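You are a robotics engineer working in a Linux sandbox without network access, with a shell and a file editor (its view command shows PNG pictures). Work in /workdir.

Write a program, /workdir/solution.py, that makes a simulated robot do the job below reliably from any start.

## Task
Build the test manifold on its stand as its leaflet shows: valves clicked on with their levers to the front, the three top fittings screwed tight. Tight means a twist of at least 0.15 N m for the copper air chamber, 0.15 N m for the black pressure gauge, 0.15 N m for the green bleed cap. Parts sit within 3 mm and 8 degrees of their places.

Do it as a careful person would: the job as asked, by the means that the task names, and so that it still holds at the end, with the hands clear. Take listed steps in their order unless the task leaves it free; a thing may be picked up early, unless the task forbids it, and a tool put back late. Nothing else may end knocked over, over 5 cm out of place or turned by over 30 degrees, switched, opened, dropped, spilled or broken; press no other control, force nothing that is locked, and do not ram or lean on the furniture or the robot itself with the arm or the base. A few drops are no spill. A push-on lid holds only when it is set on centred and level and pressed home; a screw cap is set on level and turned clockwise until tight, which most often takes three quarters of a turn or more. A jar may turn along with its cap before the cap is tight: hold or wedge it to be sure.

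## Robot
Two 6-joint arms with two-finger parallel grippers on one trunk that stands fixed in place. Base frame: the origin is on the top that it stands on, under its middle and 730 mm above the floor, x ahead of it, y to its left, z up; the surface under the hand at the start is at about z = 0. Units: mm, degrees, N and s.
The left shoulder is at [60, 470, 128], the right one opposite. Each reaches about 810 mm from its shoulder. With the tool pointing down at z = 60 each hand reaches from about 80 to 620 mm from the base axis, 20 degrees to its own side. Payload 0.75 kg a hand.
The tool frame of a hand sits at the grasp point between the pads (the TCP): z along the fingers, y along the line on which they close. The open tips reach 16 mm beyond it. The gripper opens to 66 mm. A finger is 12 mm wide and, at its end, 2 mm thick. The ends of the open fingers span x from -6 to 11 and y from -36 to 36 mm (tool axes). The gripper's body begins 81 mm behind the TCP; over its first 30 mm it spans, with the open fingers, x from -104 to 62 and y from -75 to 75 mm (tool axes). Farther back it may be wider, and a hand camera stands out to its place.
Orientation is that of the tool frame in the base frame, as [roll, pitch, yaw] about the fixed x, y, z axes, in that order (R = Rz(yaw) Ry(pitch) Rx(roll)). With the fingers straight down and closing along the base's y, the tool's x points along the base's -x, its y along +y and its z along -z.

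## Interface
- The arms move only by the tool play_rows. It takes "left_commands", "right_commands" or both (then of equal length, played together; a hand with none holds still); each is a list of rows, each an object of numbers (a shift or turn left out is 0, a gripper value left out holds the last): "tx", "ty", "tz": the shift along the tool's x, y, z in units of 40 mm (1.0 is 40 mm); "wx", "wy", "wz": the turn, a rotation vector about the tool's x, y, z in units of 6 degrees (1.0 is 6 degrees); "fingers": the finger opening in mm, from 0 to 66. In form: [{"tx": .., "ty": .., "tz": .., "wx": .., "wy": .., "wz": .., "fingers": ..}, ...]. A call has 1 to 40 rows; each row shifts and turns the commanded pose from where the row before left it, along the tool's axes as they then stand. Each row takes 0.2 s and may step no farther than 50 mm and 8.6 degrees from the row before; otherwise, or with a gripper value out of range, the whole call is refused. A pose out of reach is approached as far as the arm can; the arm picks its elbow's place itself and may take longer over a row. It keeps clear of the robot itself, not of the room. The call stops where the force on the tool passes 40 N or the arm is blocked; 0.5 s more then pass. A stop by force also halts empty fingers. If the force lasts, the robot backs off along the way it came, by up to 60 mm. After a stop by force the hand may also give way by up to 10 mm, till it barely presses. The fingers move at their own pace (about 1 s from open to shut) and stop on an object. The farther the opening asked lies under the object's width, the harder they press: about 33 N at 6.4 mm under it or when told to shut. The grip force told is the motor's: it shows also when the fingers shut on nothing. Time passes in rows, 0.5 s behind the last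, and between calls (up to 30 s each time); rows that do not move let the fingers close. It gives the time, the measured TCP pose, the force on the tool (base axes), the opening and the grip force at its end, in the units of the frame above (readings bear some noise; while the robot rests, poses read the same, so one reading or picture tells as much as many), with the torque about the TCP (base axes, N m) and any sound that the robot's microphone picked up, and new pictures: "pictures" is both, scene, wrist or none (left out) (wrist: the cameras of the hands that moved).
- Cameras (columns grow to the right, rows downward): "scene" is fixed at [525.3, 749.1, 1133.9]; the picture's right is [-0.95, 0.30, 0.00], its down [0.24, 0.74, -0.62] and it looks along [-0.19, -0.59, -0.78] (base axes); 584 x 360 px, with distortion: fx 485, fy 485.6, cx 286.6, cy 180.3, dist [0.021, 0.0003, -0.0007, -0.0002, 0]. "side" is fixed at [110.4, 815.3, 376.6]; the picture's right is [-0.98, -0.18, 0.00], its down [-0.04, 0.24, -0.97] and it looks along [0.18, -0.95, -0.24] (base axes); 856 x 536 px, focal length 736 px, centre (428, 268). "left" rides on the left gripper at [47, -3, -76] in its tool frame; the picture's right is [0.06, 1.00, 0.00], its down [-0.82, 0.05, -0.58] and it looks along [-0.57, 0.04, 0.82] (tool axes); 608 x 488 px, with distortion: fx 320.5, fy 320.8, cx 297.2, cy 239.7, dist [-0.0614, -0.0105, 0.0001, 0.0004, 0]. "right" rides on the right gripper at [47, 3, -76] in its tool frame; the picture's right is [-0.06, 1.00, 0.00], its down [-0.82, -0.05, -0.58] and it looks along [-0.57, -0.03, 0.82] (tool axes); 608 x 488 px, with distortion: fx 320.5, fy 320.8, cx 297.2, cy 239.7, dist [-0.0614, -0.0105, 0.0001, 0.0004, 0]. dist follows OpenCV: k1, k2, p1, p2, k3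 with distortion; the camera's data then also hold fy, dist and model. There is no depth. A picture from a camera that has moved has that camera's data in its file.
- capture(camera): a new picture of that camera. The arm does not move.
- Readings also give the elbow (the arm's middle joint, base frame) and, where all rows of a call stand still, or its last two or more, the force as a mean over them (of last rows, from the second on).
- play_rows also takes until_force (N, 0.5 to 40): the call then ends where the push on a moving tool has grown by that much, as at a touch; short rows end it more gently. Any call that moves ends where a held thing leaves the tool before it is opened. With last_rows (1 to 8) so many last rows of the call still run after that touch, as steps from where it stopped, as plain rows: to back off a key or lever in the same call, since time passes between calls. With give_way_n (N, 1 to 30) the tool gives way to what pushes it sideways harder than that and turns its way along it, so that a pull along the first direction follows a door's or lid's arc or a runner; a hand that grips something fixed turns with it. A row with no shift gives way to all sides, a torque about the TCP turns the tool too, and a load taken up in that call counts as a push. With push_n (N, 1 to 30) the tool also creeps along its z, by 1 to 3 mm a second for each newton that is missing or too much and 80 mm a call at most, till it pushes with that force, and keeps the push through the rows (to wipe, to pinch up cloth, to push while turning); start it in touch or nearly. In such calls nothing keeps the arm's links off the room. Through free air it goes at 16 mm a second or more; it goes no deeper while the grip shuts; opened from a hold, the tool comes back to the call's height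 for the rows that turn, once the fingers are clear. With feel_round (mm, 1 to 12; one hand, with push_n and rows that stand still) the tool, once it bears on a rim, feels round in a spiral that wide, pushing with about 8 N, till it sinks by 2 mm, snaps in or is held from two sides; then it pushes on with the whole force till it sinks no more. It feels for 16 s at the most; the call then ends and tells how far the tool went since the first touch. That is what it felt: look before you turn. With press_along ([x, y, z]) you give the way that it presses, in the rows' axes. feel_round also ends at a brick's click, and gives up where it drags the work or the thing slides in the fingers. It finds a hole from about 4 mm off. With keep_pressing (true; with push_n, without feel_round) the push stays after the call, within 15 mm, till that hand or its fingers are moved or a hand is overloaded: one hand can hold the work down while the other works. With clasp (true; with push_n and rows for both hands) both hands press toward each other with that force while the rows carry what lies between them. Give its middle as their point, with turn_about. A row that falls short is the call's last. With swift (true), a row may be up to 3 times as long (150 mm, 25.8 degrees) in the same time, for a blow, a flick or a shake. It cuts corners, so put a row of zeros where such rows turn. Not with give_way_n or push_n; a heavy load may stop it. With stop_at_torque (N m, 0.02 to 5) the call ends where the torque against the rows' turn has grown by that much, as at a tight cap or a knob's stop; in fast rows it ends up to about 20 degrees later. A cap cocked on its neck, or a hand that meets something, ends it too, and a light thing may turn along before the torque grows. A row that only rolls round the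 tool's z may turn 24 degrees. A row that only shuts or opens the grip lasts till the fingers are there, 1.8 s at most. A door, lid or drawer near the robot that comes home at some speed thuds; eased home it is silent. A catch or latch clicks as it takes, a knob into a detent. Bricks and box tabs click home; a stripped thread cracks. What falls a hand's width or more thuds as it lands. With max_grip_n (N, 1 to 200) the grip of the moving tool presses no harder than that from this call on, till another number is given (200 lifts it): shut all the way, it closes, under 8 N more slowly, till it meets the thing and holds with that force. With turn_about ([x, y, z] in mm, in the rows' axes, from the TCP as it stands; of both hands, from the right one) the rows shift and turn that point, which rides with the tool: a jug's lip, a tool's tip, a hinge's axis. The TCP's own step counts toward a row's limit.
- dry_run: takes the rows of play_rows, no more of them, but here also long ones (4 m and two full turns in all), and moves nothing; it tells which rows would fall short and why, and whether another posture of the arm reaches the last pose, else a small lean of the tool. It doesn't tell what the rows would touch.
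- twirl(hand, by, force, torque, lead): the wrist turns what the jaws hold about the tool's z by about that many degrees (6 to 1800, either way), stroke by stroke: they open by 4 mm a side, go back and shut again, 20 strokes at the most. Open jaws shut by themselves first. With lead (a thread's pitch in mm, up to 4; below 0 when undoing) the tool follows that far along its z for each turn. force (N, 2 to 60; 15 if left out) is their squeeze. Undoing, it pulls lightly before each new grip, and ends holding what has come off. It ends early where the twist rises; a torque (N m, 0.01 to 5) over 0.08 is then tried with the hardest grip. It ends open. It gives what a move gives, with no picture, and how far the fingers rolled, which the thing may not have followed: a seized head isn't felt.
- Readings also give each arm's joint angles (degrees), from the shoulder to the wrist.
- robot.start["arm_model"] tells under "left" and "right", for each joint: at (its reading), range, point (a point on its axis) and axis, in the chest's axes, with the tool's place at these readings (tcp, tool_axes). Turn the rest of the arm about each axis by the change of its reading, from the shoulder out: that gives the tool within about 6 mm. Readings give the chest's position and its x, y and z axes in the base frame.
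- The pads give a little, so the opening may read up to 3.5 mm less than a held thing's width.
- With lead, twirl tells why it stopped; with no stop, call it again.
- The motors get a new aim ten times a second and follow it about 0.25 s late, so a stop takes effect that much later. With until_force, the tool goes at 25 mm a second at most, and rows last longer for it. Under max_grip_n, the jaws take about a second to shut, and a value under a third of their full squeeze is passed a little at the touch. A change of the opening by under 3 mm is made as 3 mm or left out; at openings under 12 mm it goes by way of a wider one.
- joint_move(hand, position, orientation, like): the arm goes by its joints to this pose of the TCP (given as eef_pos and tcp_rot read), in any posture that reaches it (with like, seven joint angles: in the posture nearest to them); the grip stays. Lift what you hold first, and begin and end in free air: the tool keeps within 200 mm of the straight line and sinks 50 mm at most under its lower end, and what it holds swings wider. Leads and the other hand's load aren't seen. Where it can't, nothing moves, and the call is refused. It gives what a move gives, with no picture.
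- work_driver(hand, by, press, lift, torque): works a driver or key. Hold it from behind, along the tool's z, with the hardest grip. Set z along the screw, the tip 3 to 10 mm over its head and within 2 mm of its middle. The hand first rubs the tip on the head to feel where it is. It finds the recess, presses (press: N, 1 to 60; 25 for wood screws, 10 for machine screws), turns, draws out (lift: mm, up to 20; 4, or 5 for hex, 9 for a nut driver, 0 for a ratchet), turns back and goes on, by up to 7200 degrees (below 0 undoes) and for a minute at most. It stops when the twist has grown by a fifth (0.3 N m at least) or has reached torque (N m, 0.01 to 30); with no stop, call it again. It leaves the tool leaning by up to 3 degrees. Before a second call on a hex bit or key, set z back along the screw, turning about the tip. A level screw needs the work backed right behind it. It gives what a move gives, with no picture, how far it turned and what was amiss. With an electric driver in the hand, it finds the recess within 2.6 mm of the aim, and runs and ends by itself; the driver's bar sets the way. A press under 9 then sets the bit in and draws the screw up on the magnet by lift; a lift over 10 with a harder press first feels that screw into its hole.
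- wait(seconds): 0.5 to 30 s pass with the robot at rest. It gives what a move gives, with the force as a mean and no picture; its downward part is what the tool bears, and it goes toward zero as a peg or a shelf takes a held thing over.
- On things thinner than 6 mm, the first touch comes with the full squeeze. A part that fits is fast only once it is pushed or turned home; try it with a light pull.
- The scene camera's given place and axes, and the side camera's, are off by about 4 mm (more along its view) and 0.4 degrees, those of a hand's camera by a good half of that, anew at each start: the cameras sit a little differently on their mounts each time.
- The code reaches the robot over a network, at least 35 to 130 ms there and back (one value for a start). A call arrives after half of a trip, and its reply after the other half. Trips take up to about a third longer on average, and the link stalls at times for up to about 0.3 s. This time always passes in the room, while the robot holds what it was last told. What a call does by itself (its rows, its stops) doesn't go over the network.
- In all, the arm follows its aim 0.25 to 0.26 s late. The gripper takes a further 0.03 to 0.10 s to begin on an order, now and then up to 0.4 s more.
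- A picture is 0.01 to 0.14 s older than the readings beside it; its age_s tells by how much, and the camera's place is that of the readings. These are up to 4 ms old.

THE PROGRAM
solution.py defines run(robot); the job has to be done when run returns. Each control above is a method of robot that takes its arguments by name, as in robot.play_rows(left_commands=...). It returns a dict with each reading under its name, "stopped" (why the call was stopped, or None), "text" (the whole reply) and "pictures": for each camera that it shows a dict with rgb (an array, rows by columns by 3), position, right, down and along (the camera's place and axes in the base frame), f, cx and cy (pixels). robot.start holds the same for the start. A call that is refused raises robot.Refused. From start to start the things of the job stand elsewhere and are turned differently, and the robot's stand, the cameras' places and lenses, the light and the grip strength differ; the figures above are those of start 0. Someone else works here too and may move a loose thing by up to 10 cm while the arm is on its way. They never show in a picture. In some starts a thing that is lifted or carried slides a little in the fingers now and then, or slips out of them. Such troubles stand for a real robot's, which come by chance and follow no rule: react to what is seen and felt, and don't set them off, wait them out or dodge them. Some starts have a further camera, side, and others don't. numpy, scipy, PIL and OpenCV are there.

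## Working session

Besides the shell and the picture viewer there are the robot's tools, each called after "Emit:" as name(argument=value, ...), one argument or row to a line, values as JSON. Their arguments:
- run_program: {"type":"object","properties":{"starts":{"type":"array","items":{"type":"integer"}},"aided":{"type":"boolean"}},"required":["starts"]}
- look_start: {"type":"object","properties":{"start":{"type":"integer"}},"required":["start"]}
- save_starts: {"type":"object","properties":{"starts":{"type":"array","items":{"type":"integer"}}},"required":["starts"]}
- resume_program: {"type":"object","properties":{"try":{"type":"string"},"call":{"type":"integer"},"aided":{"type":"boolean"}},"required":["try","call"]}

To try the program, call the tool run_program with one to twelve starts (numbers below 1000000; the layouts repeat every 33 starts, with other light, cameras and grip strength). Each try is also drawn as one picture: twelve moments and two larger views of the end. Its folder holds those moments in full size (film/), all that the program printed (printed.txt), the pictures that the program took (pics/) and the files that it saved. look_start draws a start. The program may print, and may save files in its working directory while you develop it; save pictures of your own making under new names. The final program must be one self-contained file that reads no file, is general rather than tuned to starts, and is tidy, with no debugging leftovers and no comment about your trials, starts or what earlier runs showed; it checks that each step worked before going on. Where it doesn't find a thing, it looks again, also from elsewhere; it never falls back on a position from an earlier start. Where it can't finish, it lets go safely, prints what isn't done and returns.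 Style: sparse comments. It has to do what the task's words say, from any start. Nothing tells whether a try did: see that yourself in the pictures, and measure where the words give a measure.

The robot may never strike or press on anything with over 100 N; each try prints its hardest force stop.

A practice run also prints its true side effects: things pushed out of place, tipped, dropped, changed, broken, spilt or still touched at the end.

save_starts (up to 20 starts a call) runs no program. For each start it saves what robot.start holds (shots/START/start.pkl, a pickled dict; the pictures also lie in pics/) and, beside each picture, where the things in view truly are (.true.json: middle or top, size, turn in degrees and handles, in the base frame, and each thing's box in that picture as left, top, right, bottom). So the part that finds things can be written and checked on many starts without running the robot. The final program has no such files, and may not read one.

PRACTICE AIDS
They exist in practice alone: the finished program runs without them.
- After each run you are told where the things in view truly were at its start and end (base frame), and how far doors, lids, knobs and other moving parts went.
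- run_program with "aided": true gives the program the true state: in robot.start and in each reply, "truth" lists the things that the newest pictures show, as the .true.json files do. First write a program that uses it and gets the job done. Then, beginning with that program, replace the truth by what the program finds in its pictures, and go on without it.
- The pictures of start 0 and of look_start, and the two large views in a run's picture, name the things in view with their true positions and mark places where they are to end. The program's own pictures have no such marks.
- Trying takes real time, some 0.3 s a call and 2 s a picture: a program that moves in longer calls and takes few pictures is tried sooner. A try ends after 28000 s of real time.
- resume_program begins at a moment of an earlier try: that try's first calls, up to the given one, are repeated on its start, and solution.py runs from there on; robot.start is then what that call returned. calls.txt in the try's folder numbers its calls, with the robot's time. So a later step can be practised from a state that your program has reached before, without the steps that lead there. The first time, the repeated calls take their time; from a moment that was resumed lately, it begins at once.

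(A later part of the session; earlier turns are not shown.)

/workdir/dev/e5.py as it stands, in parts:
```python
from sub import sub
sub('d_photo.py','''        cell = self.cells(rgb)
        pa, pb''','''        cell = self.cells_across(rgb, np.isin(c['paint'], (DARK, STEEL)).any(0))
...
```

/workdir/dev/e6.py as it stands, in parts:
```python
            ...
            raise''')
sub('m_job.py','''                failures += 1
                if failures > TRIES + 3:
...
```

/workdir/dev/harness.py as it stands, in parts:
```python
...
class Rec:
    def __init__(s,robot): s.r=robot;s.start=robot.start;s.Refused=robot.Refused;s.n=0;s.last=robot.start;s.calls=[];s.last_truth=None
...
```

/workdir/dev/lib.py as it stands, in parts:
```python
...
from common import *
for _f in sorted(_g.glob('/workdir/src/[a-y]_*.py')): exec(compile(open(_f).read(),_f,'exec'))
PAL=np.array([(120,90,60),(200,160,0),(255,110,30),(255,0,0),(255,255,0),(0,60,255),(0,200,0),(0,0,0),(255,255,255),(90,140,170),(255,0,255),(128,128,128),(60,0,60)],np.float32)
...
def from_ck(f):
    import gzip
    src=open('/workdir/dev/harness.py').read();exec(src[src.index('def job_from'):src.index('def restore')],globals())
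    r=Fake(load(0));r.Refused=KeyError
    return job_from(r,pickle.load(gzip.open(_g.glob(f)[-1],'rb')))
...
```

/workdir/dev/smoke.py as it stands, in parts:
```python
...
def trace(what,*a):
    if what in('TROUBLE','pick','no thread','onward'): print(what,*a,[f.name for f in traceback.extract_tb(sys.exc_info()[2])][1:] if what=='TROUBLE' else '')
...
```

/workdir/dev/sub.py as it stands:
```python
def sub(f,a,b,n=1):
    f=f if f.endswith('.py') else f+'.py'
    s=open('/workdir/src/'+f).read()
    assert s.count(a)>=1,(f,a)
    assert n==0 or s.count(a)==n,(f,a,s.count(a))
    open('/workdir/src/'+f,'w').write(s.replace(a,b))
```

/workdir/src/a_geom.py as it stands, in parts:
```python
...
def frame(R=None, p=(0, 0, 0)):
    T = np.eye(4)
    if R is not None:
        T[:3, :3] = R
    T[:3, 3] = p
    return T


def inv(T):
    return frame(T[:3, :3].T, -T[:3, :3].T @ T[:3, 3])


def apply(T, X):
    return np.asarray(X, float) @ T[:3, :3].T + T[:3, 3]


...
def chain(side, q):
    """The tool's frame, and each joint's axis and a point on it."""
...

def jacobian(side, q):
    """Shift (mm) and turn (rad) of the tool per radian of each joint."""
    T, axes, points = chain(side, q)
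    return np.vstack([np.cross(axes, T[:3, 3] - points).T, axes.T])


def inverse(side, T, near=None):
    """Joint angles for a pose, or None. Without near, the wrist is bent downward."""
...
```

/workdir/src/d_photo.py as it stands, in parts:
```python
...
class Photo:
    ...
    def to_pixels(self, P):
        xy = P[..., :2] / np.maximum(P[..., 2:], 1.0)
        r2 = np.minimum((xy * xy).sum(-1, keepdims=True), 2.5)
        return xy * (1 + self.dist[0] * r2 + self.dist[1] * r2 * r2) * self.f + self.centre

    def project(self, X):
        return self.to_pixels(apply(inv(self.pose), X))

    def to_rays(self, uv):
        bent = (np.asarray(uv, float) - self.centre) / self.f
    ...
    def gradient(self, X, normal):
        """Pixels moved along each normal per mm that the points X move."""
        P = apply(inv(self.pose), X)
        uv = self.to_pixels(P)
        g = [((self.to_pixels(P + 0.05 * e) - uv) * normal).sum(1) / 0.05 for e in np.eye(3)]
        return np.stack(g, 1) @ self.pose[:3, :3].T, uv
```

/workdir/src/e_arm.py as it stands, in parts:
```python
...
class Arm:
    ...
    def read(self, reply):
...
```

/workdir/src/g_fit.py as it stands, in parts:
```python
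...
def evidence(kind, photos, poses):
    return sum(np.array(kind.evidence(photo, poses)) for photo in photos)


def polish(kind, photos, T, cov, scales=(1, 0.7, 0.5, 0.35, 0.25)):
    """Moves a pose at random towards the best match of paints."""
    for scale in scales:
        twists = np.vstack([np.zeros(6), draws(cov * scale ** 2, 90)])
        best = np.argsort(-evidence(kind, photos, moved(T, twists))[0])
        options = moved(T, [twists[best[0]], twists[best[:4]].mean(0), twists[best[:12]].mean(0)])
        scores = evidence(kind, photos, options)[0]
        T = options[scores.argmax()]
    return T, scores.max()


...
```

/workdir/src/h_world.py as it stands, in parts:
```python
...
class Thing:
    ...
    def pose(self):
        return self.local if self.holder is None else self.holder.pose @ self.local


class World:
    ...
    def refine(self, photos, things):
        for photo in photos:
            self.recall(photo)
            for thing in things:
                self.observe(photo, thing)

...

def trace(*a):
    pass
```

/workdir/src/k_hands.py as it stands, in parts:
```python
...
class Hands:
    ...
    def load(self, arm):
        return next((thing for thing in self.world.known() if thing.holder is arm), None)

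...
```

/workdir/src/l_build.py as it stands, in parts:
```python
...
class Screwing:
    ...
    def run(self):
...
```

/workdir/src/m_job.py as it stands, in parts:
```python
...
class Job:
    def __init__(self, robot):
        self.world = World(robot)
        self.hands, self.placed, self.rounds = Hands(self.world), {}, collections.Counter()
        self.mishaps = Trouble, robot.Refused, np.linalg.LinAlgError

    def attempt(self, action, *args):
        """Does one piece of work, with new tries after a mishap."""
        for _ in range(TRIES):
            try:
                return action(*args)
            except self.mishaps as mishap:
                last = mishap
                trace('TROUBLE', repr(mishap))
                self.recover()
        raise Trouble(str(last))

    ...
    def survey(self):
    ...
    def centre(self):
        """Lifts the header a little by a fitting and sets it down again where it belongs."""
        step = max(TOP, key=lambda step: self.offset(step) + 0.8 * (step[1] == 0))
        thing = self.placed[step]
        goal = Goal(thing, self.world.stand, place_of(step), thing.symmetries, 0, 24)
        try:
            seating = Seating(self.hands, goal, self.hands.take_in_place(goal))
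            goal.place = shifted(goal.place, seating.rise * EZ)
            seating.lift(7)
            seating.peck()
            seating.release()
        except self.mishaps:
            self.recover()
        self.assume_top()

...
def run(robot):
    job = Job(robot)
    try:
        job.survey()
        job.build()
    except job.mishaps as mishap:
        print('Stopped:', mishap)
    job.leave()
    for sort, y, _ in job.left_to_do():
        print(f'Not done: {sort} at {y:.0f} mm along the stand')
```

```bash
cd /workdir; cat > dev/final.py <<'E'
import glob,re,subprocess
s=''
for f in sorted(glob.glob('/workdir/src/[a-y]_*.py')):
    t=open(f).read().strip('\n')
    s+=t+'\n\n\n'
s=s.replace("def trace(*a):\n    pass\n\n\n","")
s=s.replace("                for photo in photos:\n                    trace('photo', photo, 'search')\n","")
s=re.sub(r"(?m)^ *trace\(.*\)\n","",s)
s=re.sub(r"(?m)^( *)seen = (self\.world\.observe\(.*\))\n *return seen\n",r"\1return \2\n",s)
s=s.replace("            except self.mishaps as mishap:\n                failures += 1","            except self.mishaps:\n                failures += 1")
s=re.sub(r"\n{4,}","\n\n\n",s).rstrip('\n')+'\n'
s='''"""Builds the test manifold: finds the parts with the hand cameras, seats them one by one and checks each."""

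'''+s
open('/workdir/final.py','w').write(s)
print(subprocess.run('python -m pyflakes /workdir/final.py; grep -n "trace" /workdir/final.py; wc /workdir/final.py',shell=True,capture_output=True,text=True).stdout)
E
python dev/final.py; python - <<'E'
import ast,re,collections
s=open('/workdir/final.py').read()
t=ast.parse(s)
words=collections.Counter(re.findall(r'[A-Za-z_]\w*',s))
for n in ast.walk(t):
    if isinstance(n,(ast.FunctionDef,ast.ClassDef)) and words[n.name]<2: print('unused def',n.name)
    if isinstance(n,ast.Name) and isinstance(n.ctx,ast.Store) and words[n.id]<2: print('unused name',n.id)
    if isinstance(n,ast.Attribute) and isinstance(n.ctx,ast.Store) and words[n.attr]<2: print('unused attr',n.attr)
loads=set(n.attr for n in ast.walk(t) if isinstance(n,ast.Attribute) and isinstance(n.ctx,ast.Load))
print({n.attr for n in ast.walk(t) if isinstance(n,ast.Attribute) and isinstance(n.ctx,ast.Store)}-loads)
for n in ast.walk(t):
    if isinstance(n,ast.FunctionDef):
        names={m.id for m in ast.walk(n) if isinstance(m,ast.Name) and isinstance(m.ctx,ast.Load)}
        for a in n.args.args:
            if a.arg not in names and a.arg!='self': print('unused arg',n.name,a.arg)
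        st={m.id for m in ast.walk(n) if isinstance(m,ast.Name) and isinstance(m.ctx,ast.Store)}
        if st-names-{'_'}: print('unused local',n.name,st-names-{'_'})
print(max(map(len,s.splitlines())))
E
grep -n "\.project(\|'index'\|\.inner\|\.gradient(" final.py; cat dev/smoke.py | head -60
```

```text
1298:        doubt = math.sqrt(np.trace(cov[:3, :3]) + np.trace(cov[3:, 3:]) * (kind.shape.radius / 100) ** 2)
  2634  15626 125202 /workdir/final.py

unused def jacobian
unused def project
set()
131
505:        return {'index': i, 'X': X[i], 'uv': uv[i], 'normal': normal[own], 'paint': paint[:, own],
738:        self.inner = dots
771:        weight = self.areas[k] * np.clip(350 / np.maximum(t[:, 2], 1), 0, 1) ** 2 / self.inner
773:        seen[i] = (cells[:, :self.inner] != BLANK).sum(1) * weight
940:        G = photo.gradient(X, c['normal'])[0]
# runs the job's logic against a kinematic fake robot, without pictures
from lib import *
import sys,traceback
j=from_ck(sys.argv[1]);w=j.world;N=[0]
class R:
    Refused=KeyError
    def __init__(s): s.cmd={k:forward(k,a.aim) for k,a in w.arms.items()};s.q={k:a.q for k,a in w.arms.items()};s.gap={k:66. for k in w.arms};s.roll=0
    def play_rows(s,**o):
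        side='left' if 'left_commands' in o else 'right';arm=w.arms[side];text='';N[0]+=1
        for r in o[side+'_commands']:
            s.cmd[side]=s.cmd[side]@frame(rotv(6*vec(r['wx'],r['wy'],r['wz'])),40*vec(r['tx'],r['ty'],r['tz']))
            if 'fingers' in r:
                near=[t for t in w.known() if t is not w.stand and norm(t.pose[:3,3]-arm.pose[:3,3])<70]
                s.gap[side]=r['fingers'] or W[0]-1
            q=inverse(side,s.cmd[side],s.q[side])
            if q is not None: new=q-sag(side,q-sag(side,q))
            else: continue
            t=j.hands.load(arm)
            if t is not None and S[0] and S[0].thing is t:
                rise=(arm.pose_at(new)@t.local)[2,3]-S[0].goal.pose[2,3];floor=4*(len(w.things['header'].symmetries)==1)-.5 if S[0].goal.threaded else 0
                if rise<floor and norm(S[0].miss())<9:
                    text='heard: snap';q2=arm.joints_for(shifted(arm.pose_at(new),(floor-rise)*EZ));new=new if q2 is None else q2
            s.q[side]=new
        s.roll=s.roll+1 if 'stop_at_torque' in o else s.roll
        r={'stopped':None,'text':text,'pictures':{'left':0,'right':0}}
        for k in w.arms:
            T=forward(k,s.q[k]);r.update({k+'_tcp_rot':Rotation.from_matrix(T[:3,:3]).as_euler('xyz',degrees=True),k+'_eef_pos':T[:3,3],k+'_joint angles':np.insert(s.q[k]*SENSE[k],2,0),k+'_finger_gap':s.gap[k],k+'_finger_force':0,k+'_ft_force':(0,0,5*bool(text)),k+'_ft_torque':(0,0,.35*(s.roll>2))})
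        return r
r=R();W=[0];S=[None]
for a in w.arms.values(): a.robot=r
th=Hands.take_hold
def take_hold(s,arm,t,g): W[0]=g.width;r.roll=0;th(s,arm,t,g)
Hands.take_hold=take_hold
si=Seating.__init__
def init(s,*a): si(s,*a);S[0]=s
Seating.__init__=init
World.develop=lambda *a:None;World.observe=lambda *a,**k:True;World.recall=World.check_loose=lambda *a:None
def trace(what,*a):
    if what in('TROUBLE','pick','no thread','onward'): print(what,*a,[f.name for f in traceback.extract_tb(sys.exc_info()[2])][1:] if what=='TROUBLE' else '')
import lib;Job.build.__globals__['trace']=trace
off=Job.offset;K=[0]
def offset(s,st): K[0]+=1;return off(s,st)+3*(K[0]<8)
Job.offset=offset
j.build();j.leave();print('left',j.left_to_do(),N)
```

```bash
cd /workdir; grep -n "jacobian\|project(\|\['index'\]\|gradient(" dev/harness.py dev/lib.py dev/mos.py dev/smoke.py; cd dev; python - <<'E'
from sub import sub
sub('a_geom.py','''def jacobian(side, q):
    """Shift (mm) and turn (rad) of the tool per radian of each joint."""
    T, axes, points = chain(side, q)
    return np.vstack([np.cross(axes, T[:3, 3] - points).T, axes.T])


''','')
sub('d_photo.py','''    def project(self, X):
        return self.to_pixels(apply(inv(self.pose), X))

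''','')
sub('d_photo.py',"{'index': i, 'X'","{'X'")
sub('d_photo.py',"self.pose[:3, :3].T, uv\n","self.pose[:3, :3].T\n")
sub('g_fit.py',"photo.gradient(X, c['normal'])[0]","photo.gradient(X, c['normal'])")
sub('g_fit.py',"""        scores = evidence(kind, photos, options)[0]
        T = options[scores.argmax()]
""","""        scores = evidence(kind, photos, options)[0]
        T = options[scores.argmax()]
""")
s=open('harness.py').read()
open('harness.py','w').write("\n\nPhoto.project = lambda self, X: self.to_pixels(apply(inv(self.pose), X))\n"+s)
E
cd ..; grep -n "Photo(" src/*.py; sed -n 1,12p dev/lib.py; bash dev/mk.sh; cd dev; export OMP_NUM_THREADS=1 OPENBLAS_NUM_THREADS=1; ls ../runs/034_start46/ | head -30; time python smoke.py "/workdir/runs/03?_start30/ck_survey*" | tail -5
```

```text
dev/harness.py:52:        if not ph.within(ph.project(ts[i].pose[:3,3]),-100): continue
src/h_world.py:60:        photo, shape = Photo(shot), Shape()
src/h_world.py:144:        photo = Photo(shot, level=self.wood[arm.side])
import glob as _g
from common import *
for _f in sorted(_g.glob('/workdir/src/[a-y]_*.py')): exec(compile(open(_f).read(),_f,'exec'))
PAL=np.array([(120,90,60),(200,160,0),(255,110,30),(255,0,0),(255,255,0),(0,60,255),(0,200,0),(0,0,0),(255,255,255),(90,140,170),(255,0,255),(128,128,128),(60,0,60)],np.float32)
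def classes(ph): return (ODDS[ph.cells(ph.soft)]@PAL).astype(np.uint8)
def readT(r,h): return frame(Rot.from_euler('xyz',r[h+'_tcp_rot'],degrees=True).as_matrix(),r[h+'_eef_pos'])
def overlay(ph,scene,k=2,ks=None,reach=3,gain=None):
    im=up(np.clip(ph.rgb*(gain or 125/np.exp(ph.wood[2])),0,255).astype(np.uint8),k)
    for i in (range(len(scene)) if ks is None else ks):
        c=ph.match(ph.contour(scene,i),reach)
        for u,o,t in zip(c['uv'],c['offset'],c['trust']):
            cv2.circle(im,tuple(int(x) for x in((u+.5)*k-.5)*16),14,(0,255,0) if t>.3 and abs(o)<1.2 else (255,0,255) if t>.3 else (0,255,255),-1,cv2.LINE_AA,4)
calls.pkl
calls.txt
ck_hover_101.pkl
ck_hover_226.pkl
ck_hover_302.pkl
ck_hover_360.pkl
ck_hover_419.pkl
ck_hover_472.pkl
ck_hover_586.pkl
ck_step1_149.pkl
ck_step2_248.pkl
ck_step3_323.pkl
ck_step4_387.pkl
ck_step5_439.pkl
ck_step6_491.pkl
ck_step7_615.pkl
ck_survey_36.pkl
ck_trouble_131.pkl
ck_trouble_157.pkl
ck_trouble_190.pkl
ck_trouble_338.pkl
ck_trouble_506.pkl
ck_trouble_526.pkl
ck_trouble_657.pkl
ck_trouble_660.pkl
ck_trouble_663.pkl
ck_trouble_672.pkl
ck_trouble_675.pkl
ck_trouble_678.pkl
ck_trouble_681.pkl
pick chamber 3.9800011508037016 right (13.1, 16, -105, 0) 
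onward 3.5663890602588073 (13.1, -6, -105, 0) [-8.25  0.   15.86] [0.97 0.   0.26] 
onward 1.5547992245017948 (13.1, -6, 0, 0) [-8.25  0.   -6.14] [0.97 0.   0.26] 
onward 0.18509843093078387 None [2. 0. 2.] [ 0.  0. -1.] 
left [] [742]
real	0m48.968s
user	0m48.598s
sys	0m0.209s
```

```bash
cd /workdir; python - <<'E'
s=open('dev/final.py').read()
s=s.replace('''s=re.sub(r"\\n{4,}"''','''s=s.replace("def __init__(self, shot, pose=None, level=None):","def __init__(self, shot, level=None):")
s=s.replace("""        self.told = frame(axes[0] @ axes[2], shot['position'])
        self.pose = self.told if pose is None else pose
""","""        self.pose = frame(axes[0] @ axes[2], shot['position'])
""").replace("inv(arm.pose) @ photo.told","inv(arm.pose) @ photo.pose")
s=re.sub(r"\\n{4,}"''')
open('dev/final.py','w').write(s)
E
python dev/final.py; grep -n "told" final.py; sed -n 12,60p dev/lib.py; sed -n 1,110p dev/harness.py
```

```text
1288:        doubt = math.sqrt(np.trace(cov[:3, :3]) + np.trace(cov[3:, 3:]) * (kind.shape.radius / 100) ** 2)
  2624  15578 124829 /workdir/final.py

588:        told = np.delete(reply[side + '_joint angles'], 2) * SENSE[side]
589:        q = inverse(side, frame(R, reply[side + '_eef_pos']), told)
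590:        self.q = told if q is None or np.abs(q - told).max() > 1 else q
            cv2.circle(im,tuple(int(x) for x in((u+.5)*k-.5)*16),14,(0,255,0) if t>.3 and abs(o)<1.2 else (255,0,255) if t>.3 else (0,255,255),-1,cv2.LINE_AA,4)
    return im
class Fake:
    def __init__(s,st): s.start=st;s.n=0
def from_ck(f):
    import gzip
    src=open('/workdir/dev/harness.py').read();exec(src[src.index('def job_from'):src.index('def restore')],globals())
    r=Fake(load(0));r.Refused=KeyError
    return job_from(r,pickle.load(gzip.open(_g.glob(f)[-1],'rb')))
def shot_of(d,n):
    import pickle,json
    from PIL import Image
    c=pickle.load(open(d+'/calls.pkl','rb'));ns=[k for k,_,o,r in c if o.get('pictures')=='wrist']
    fs=sorted((f for f in _g.glob(d+'/pics/*.png') if '/000_' not in f),key=lambda f:int(f.split('/')[-1].split('_')[0]))
    f=fs[ns.index(n)];js=json.load(open(f[:-3]+'json'));js['rgb']=np.array(Image.open(f).convert('RGB'));js['file']=f;return js


Photo.project = lambda self, X: self.to_pixels(apply(inv(self.pose), X))

# ======== dev harness
import pickle, glob, time, os, sys, traceback, gzip
np.set_printoptions(suppress=True,precision=2,linewidth=200)
LOG=open('log.txt','w');T0=time.time()
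def log(*a):
    print(*[np.round(x,2) if isinstance(x,(np.ndarray,float)) else x for x in a],file=LOG,flush=True)
class Rec:
    def __init__(s,robot): s.r=robot;s.start=robot.start;s.Refused=robot.Refused;s.n=0;s.last=robot.start;s.calls=[];s.last_truth=None
    def __getattr__(s,name):
        f=getattr(s.r,name)
        def g(**k):
            r=f(**k);s.n+=1
            if 'time' in r: s.last=r
            if r.get('truth'): s.last_truth=r['truth']
            s.calls.append((s.n,name,k,{a:b for a,b in r.items() if a not in('pictures','truth')}))
            return r
        return g
    def dump(s): pickle.dump(s.calls,open('calls.pkl','wb'))
def state(j):
    w=j.world;r=w.robot;t=w.table
    return {'n':r.n,'key':(r.last['time'],r.last['left_joint angles'],r.last['right_joint angles']),'cov':w.cov,'wood':w.wood,'last_q':w.last_q,
        'boards':[T for _,T in w.boards],'arms':{s:{k:v for k,v in a.__dict__.items() if k not in('robot','mate')} for s,a in w.arms.items()},
        'things':{n:(x.local,x.holder and x.holder.side,x.grasp and x.grasp.__dict__,x.gap,x.seated,x.last_seen) for n,x in w.things.items()},
        'table':(t.heights,t.on_stand,t.open,t.sure,[T for _,T in t.fixtures[3:]]),'placed':{k:v.name for k,v in j.placed.items()},'sym':len(w.things['header'].symmetries),'clicked':[x.name for x in w.things.values() if x.fast]}
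def checkpoint(tag):
    r=J[0].world.robot
    pickle.dump(state(J[0]),gzip.open('ck_%s_%d.pkl'%(tag,r.n),'wb',1));log('checkpoint',tag,r.n,r.last['time'],'real %.0f cpu %.0f'%(time.time()-T0,time.process_time()));r.dump()
def job_from(robot,st):
    fm=World.find_mount;World.find_mount=lambda *a:None;robot.start=dict(robot.start,pictures={'left':0,'right':0})
    j=Job(robot);World.find_mount=fm;w=j.world;w.cov,w.wood,w.last_q=st['cov'],st['wood'],st['last_q']
    w.boards=[(board_shape(*b[1:]),T) for b,T in zip(BOARDS,st['boards'])]
    for k,a in w.arms.items(): a.__dict__.update({n:v for n,v in st['arms'][k].items() if n!='friction'})
    for n,(l,h,*o) in st['things'].items(): x=w.things[n];x.local,x.holder=l,h and w.arms[h];g,x.gap,x.seated,x.last_seen=o;x.grasp=Grasp(None,0);x.grasp.__dict__.update(g if isinstance(g,dict) else {})
    t=w.table=Table.__new__(Table);t.heights,t.on_stand,t.open,t.sure,L=st['table'];t.fixtures=FIXTURES+[(LEAFLET,T) for T in L];t.account_for([])
    h=w.things['header'];h.symmetries=h.symmetries[:st.get('sym',2)]
    j.placed={k:w.things[v] for k,v in st['placed'].items()}
    for n in st['clicked']+[t.name for k,t in j.placed.items() if k in TOP]: w.things[n].fast=True
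    return j
def restore(robot):
    s=robot.start;start=os.getcwd().split('start')[-1];o=[]
    for f in glob.glob('/workdir/runs/*_start%s/ck_*.pkl'%start):
        try: st=pickle.load(gzip.open(f,'rb'))
        except Exception: continue
        o.append((abs(st['key'][0]-s['time'])+np.abs(np.subtract(st['key'][2],s['right_joint angles'])).sum()+np.abs(np.subtract(st['key'][1],s['left_joint angles'])).sum(),f,st))
    best=min(o,key=lambda x:x[0]);log('restored',best[:2]);robot.n=best[2]['n']
    return job_from(robot,best[2])
def draw(w,ph,name):
    im=np.clip(ph.soft/256*125/np.exp(ph.wood[2]),0,255).astype(np.uint8)
    ts=w.known();sc=[(t.kind.shape,t.pose) for t in ts]+w.boards
    for i in range(len(ts)):
        if not ph.within(ph.project(ts[i].pose[:3,3]),-100): continue
        c=ph.match(ph.contour(sc+ph.screens,i),3)
        for u,o,t in zip(c['uv'],c['offset'],c['trust']):
            cv2.circle(im,tuple(int(x) for x in u*16),12,(0,255,0) if t>.3 and abs(o)<1.3 else (255,0,255) if t>.3 else (0,255,255),-1,cv2.LINE_AA,4)
    cv2.imwrite(name+'.jpg',im[...,::-1])
def versus():
    w=J[0].world;tr=w.robot.last_truth
    for t in w.known() if tr else ():
        if t.holder is not None:
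            P=t.pose;c=apply(P,(6.4,0,0)) if t.sort in VALVES else P[:3,3];x=min(tr,key=lambda x:norm(np.subtract(x.get('centre',(0,0,999)),c)))
            e=c-x['centre']-(w.stand.pose[:3,3]-np.round(w.stand.pose[:3,3]/(50,50,1)-(.2,.2,0))*(50,50,1)-(10,10,0))
            if norm(e)<40: log('    vs',t.name,np.round(e,1),'yaw %.0f tilt %s'%(wrap(math.degrees(math.atan2(P[1,0],P[0,0]))+90-x['yaw'],360),x.get('tilt')) if t.sort in VALVES and P[2,2]>.9 else '')
J=[None];NP=[0];OB=[]
def trace(what,*a):
    if what=='reply':
        r=a[1];x=[l for l in r['text'].split('\n') if not l.startswith(('left_','right_','time','chest')) and 'picture' not in l.lower() and 'joints allow' not in l and 'stops so far' not in l]
        if x: log('  reply',a[0],r['time'],' | '.join(x)[:200])
    elif what=='photo':
        NP[0]+=1;draw(J[0].world,a[0],'p%03d_%s'%(NP[0],a[1]));log('  photo',NP[0],a[1],'call',J[0].world.robot.n,*OB[-7:]);OB.clear();versus()
    elif what=='observe':
        f=a[1];OB.append('%s %.2f/%.0f/%.1f'%(a[0].replace(' ',''),f.share,f.points,f.surprise))
    elif what=='best': log('  best',a[0],'%.2f/%.2f'%(a[1].share,a[1].paint),a[1].pose[:3,3],a[1].pose[:3,2])
    elif what=='checkpoint': checkpoint(a[0])
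    elif what=='survey':
        log('lost',[t.name for t in J[0].world.lost()],'stand',J[0].world.stand.pose[:2,3]);checkpoint('survey')
    elif what=='TROUBLE':
        log('TROUBLE',a[0],'call',J[0].world.robot.n,[f.name for f in traceback.extract_tb(sys.exc_info()[2])][1:]);checkpoint('trouble')
    elif what=='truth':
        j=J[0];log('  est',*['%s %s'%(t.name.replace(' ',''),np.round((t.pose-j.world.stand.pose@place_of(k))[:3,3],1)) for k,t in j.placed.items() if k in STEPS[8:]],'stand',j.world.stand.pose[:2,3],logr(j.world.stand.pose[:3,:3])[2])
        tr=j.world.robot.last_truth
        if tr: log('  true',*['%s %s'%(x['name'].split()[-1],x['centre']) for x in tr if x['name'].split()[-1] in('header','cap','gauge','chamber','stand')])
    elif what=='mount': log('  mount',a[0],a[1].share)
    elif what=='leaflet': log('  leaflet',a[0],a[1] is not None and a[1][:2,3])
    elif what not in('find','board','rest'): log(' ',what,*a)
def boot(robot):
    robot=Rec(robot)
    if robot.start['time']>0.5: J[0]=restore(robot)
    else: J[0]=Job(robot);J[0].survey()
    return J[0]
def run(robot):
    job=boot(robot)
    try:
        if job.placed or any(t.holder for t in job.world.known()): job.make_room=lambda:None
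        job.build()
    except job.mishaps as m: log('STOPPED',m);print('Stopped:',m)
    except Exception: log('CRASH',traceback.format_exc());job.world.robot.dump();print('CRASH');return
    job.leave();job.world.robot.dump()
    log('END',job.left_to_do(),'calls',job.world.robot.n,'real %.0f cpu %.0f'%(time.time()-T0,time.process_time()))
```

```bash
cd /workdir/dev; python - <<'E'
from sub import sub
sub('m_job.py',"Trouble, robot.Refused, np.linalg.LinAlgError","Trouble, robot.Refused, ValueError")
sub('m_job.py',"""    except job.mishaps as mishap:
        print('Stopped:', mishap)""","""    except Exception as mishap:
        print('Stopped:', mishap)""")
E
python final.py; cat > replay_final.py <<'E'
import sys,pickle,glob,json,numpy as np
from PIL import Image
sys.path.insert(0,'/workdir')
import final as F
d=sys.argv[1]
c=pickle.load(open(d+'/calls.pkl','rb'))
def shot(f):
    js=json.load(open(f[:-3]+'json'));js['rgb']=np.array(Image.open(f).convert('RGB'));return js
fs=sorted((f for f in glob.glob(d+'/pics/*.png') if '/000_' not in f),key=lambda f:int(f.split('/')[-1].split('_')[0]))
class R:
    Refused=KeyError
    def __init__(s):
        s.start=pickle.load(open('/workdir/shots/%s/start.pkl'%d.split('start')[-1],'rb'));s.k=0
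    def play_rows(s,**o):
        n,_,k,r=c[s.k];s.k+=1;r=dict(r)
        assert k.get('pictures')==o.get('pictures'),n
        if o['pictures']=='wrist': x=shot(fs.pop(0));r['pictures']={'left':x,'right':x}
        return r
j=F.Job(R());j.survey()
np.set_printoptions(suppress=True,precision=1)
for t in j.world.things.values(): print(t.name,None if t.local is None else t.pose[:3,3])
E
ls ../runs | tail -26 | tr '\n' ' '; export OMP_NUM_THREADS=1 OPENBLAS_NUM_THREADS=1; d=$(ls -d ../runs/033_start3[0-9] | head -1); echo $d; time python replay_final.py $d; grep best $d/log.txt | head -12
```

```text
1288:        doubt = math.sqrt(np.trace(cov[:3, :3]) + np.trace(cov[3:, 3:]) * (kind.shape.radius / 100) ** 2)
  2624  15578 124816 /workdir/final.py

032_start32 032_start5 033_start33 033_start34 033_start35 033_start36 033_start37 033_start39 033_start40 033_start41 033_start42 033_start43 033_start45 033_start46 034_start45 034_start46 034_start47 034_start50 034_start52 034_start55 034_start56 034_start57 034_start59 034_start60 034_start61 034_start64 ../runs/033_start33
stand [351.9 -91.6   0. ]
pipe 1 [380.7 220.   62. ]
pipe 2 [436.  228.7  62. ]
pipe 3 [491.3 237.5  62. ]
header [ 323.1 -226.5   43.2]
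red [378.5 145.1  28.8]
yellow [173.4 129.9  15.8]
blue [494.4 153.8  48.2]
chamber [ 551.3 -382.9   13.2]
gauge [ 419.8 -407.2   17.4]
cap [ 176.3 -380.9   11.8]
sleeve 1 [166.5  24.   26.9]
sleeve 2 [317.5 135.   39.4]
  best header 0.85/0.89 [ 323.48 -226.89   43.04] [-0.02 -0.    1.  ]
  best red 0.81/0.72 [378.21 145.63  29.09] [-0.71  0.7   0.02]
  best yellow 0.77/0.82 [173.72 130.39  16.24] [-0.11 -0.99 -0.01]
  best blue 0.90/0.55 [494.2  153.37  48.76] [ 0. -0.  1.]
  best chamber 0.89/0.89 [ 551.27 -383.1    13.06] [ 0.79 -0.61  0.01]
  best gauge 0.76/0.80 [ 420.23 -407.88   17.44] [-0.01 -0.03  1.  ]
  best cap 0.94/0.82 [ 176.81 -381.69   12.21] [-0.03  0.04  1.  ]
  best sleeve 1 0.99/0.79 [165.89  23.93  26.4 ] [-0. -0. -1.]
  best sleeve 2 0.97/0.75 [317.35 135.56  40.2 ] [-0.01 -0.    1.  ]
real	0m52.523s
user	0m50.709s
sys	0m1.673s
```

```bash
cd /workdir; cp final.py solution.py; cp final.py final_v1.py; python -m pyflakes solution.py; head -16 solution.py; tail -14 solution.py
```

```text
"""Builds the test manifold: finds the parts with the hand cameras, seats them one by one and checks each."""

import collections
import contextlib
import functools
import itertools
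import math

import cv2
import numpy as np
from scipy import ndimage
from scipy.spatial import ConvexHull
from scipy.spatial.transform import Rotation

EX, EY, EZ = np.eye(3)
EYE6 = np.eye(6)
            with contextlib.suppress(Trouble):
                self.attempt(self.hands.park, arm)


def run(robot):
    job = Job(robot)
    try:
        job.survey()
        job.build()
    except Exception as mishap:
        print('Stopped:', mishap)
    job.leave()
    for sort, y, _ in job.left_to_do():
        print(f'Not done: {sort} at {y:.0f} mm along the stand')
python3.13: No module named pyflakes
```

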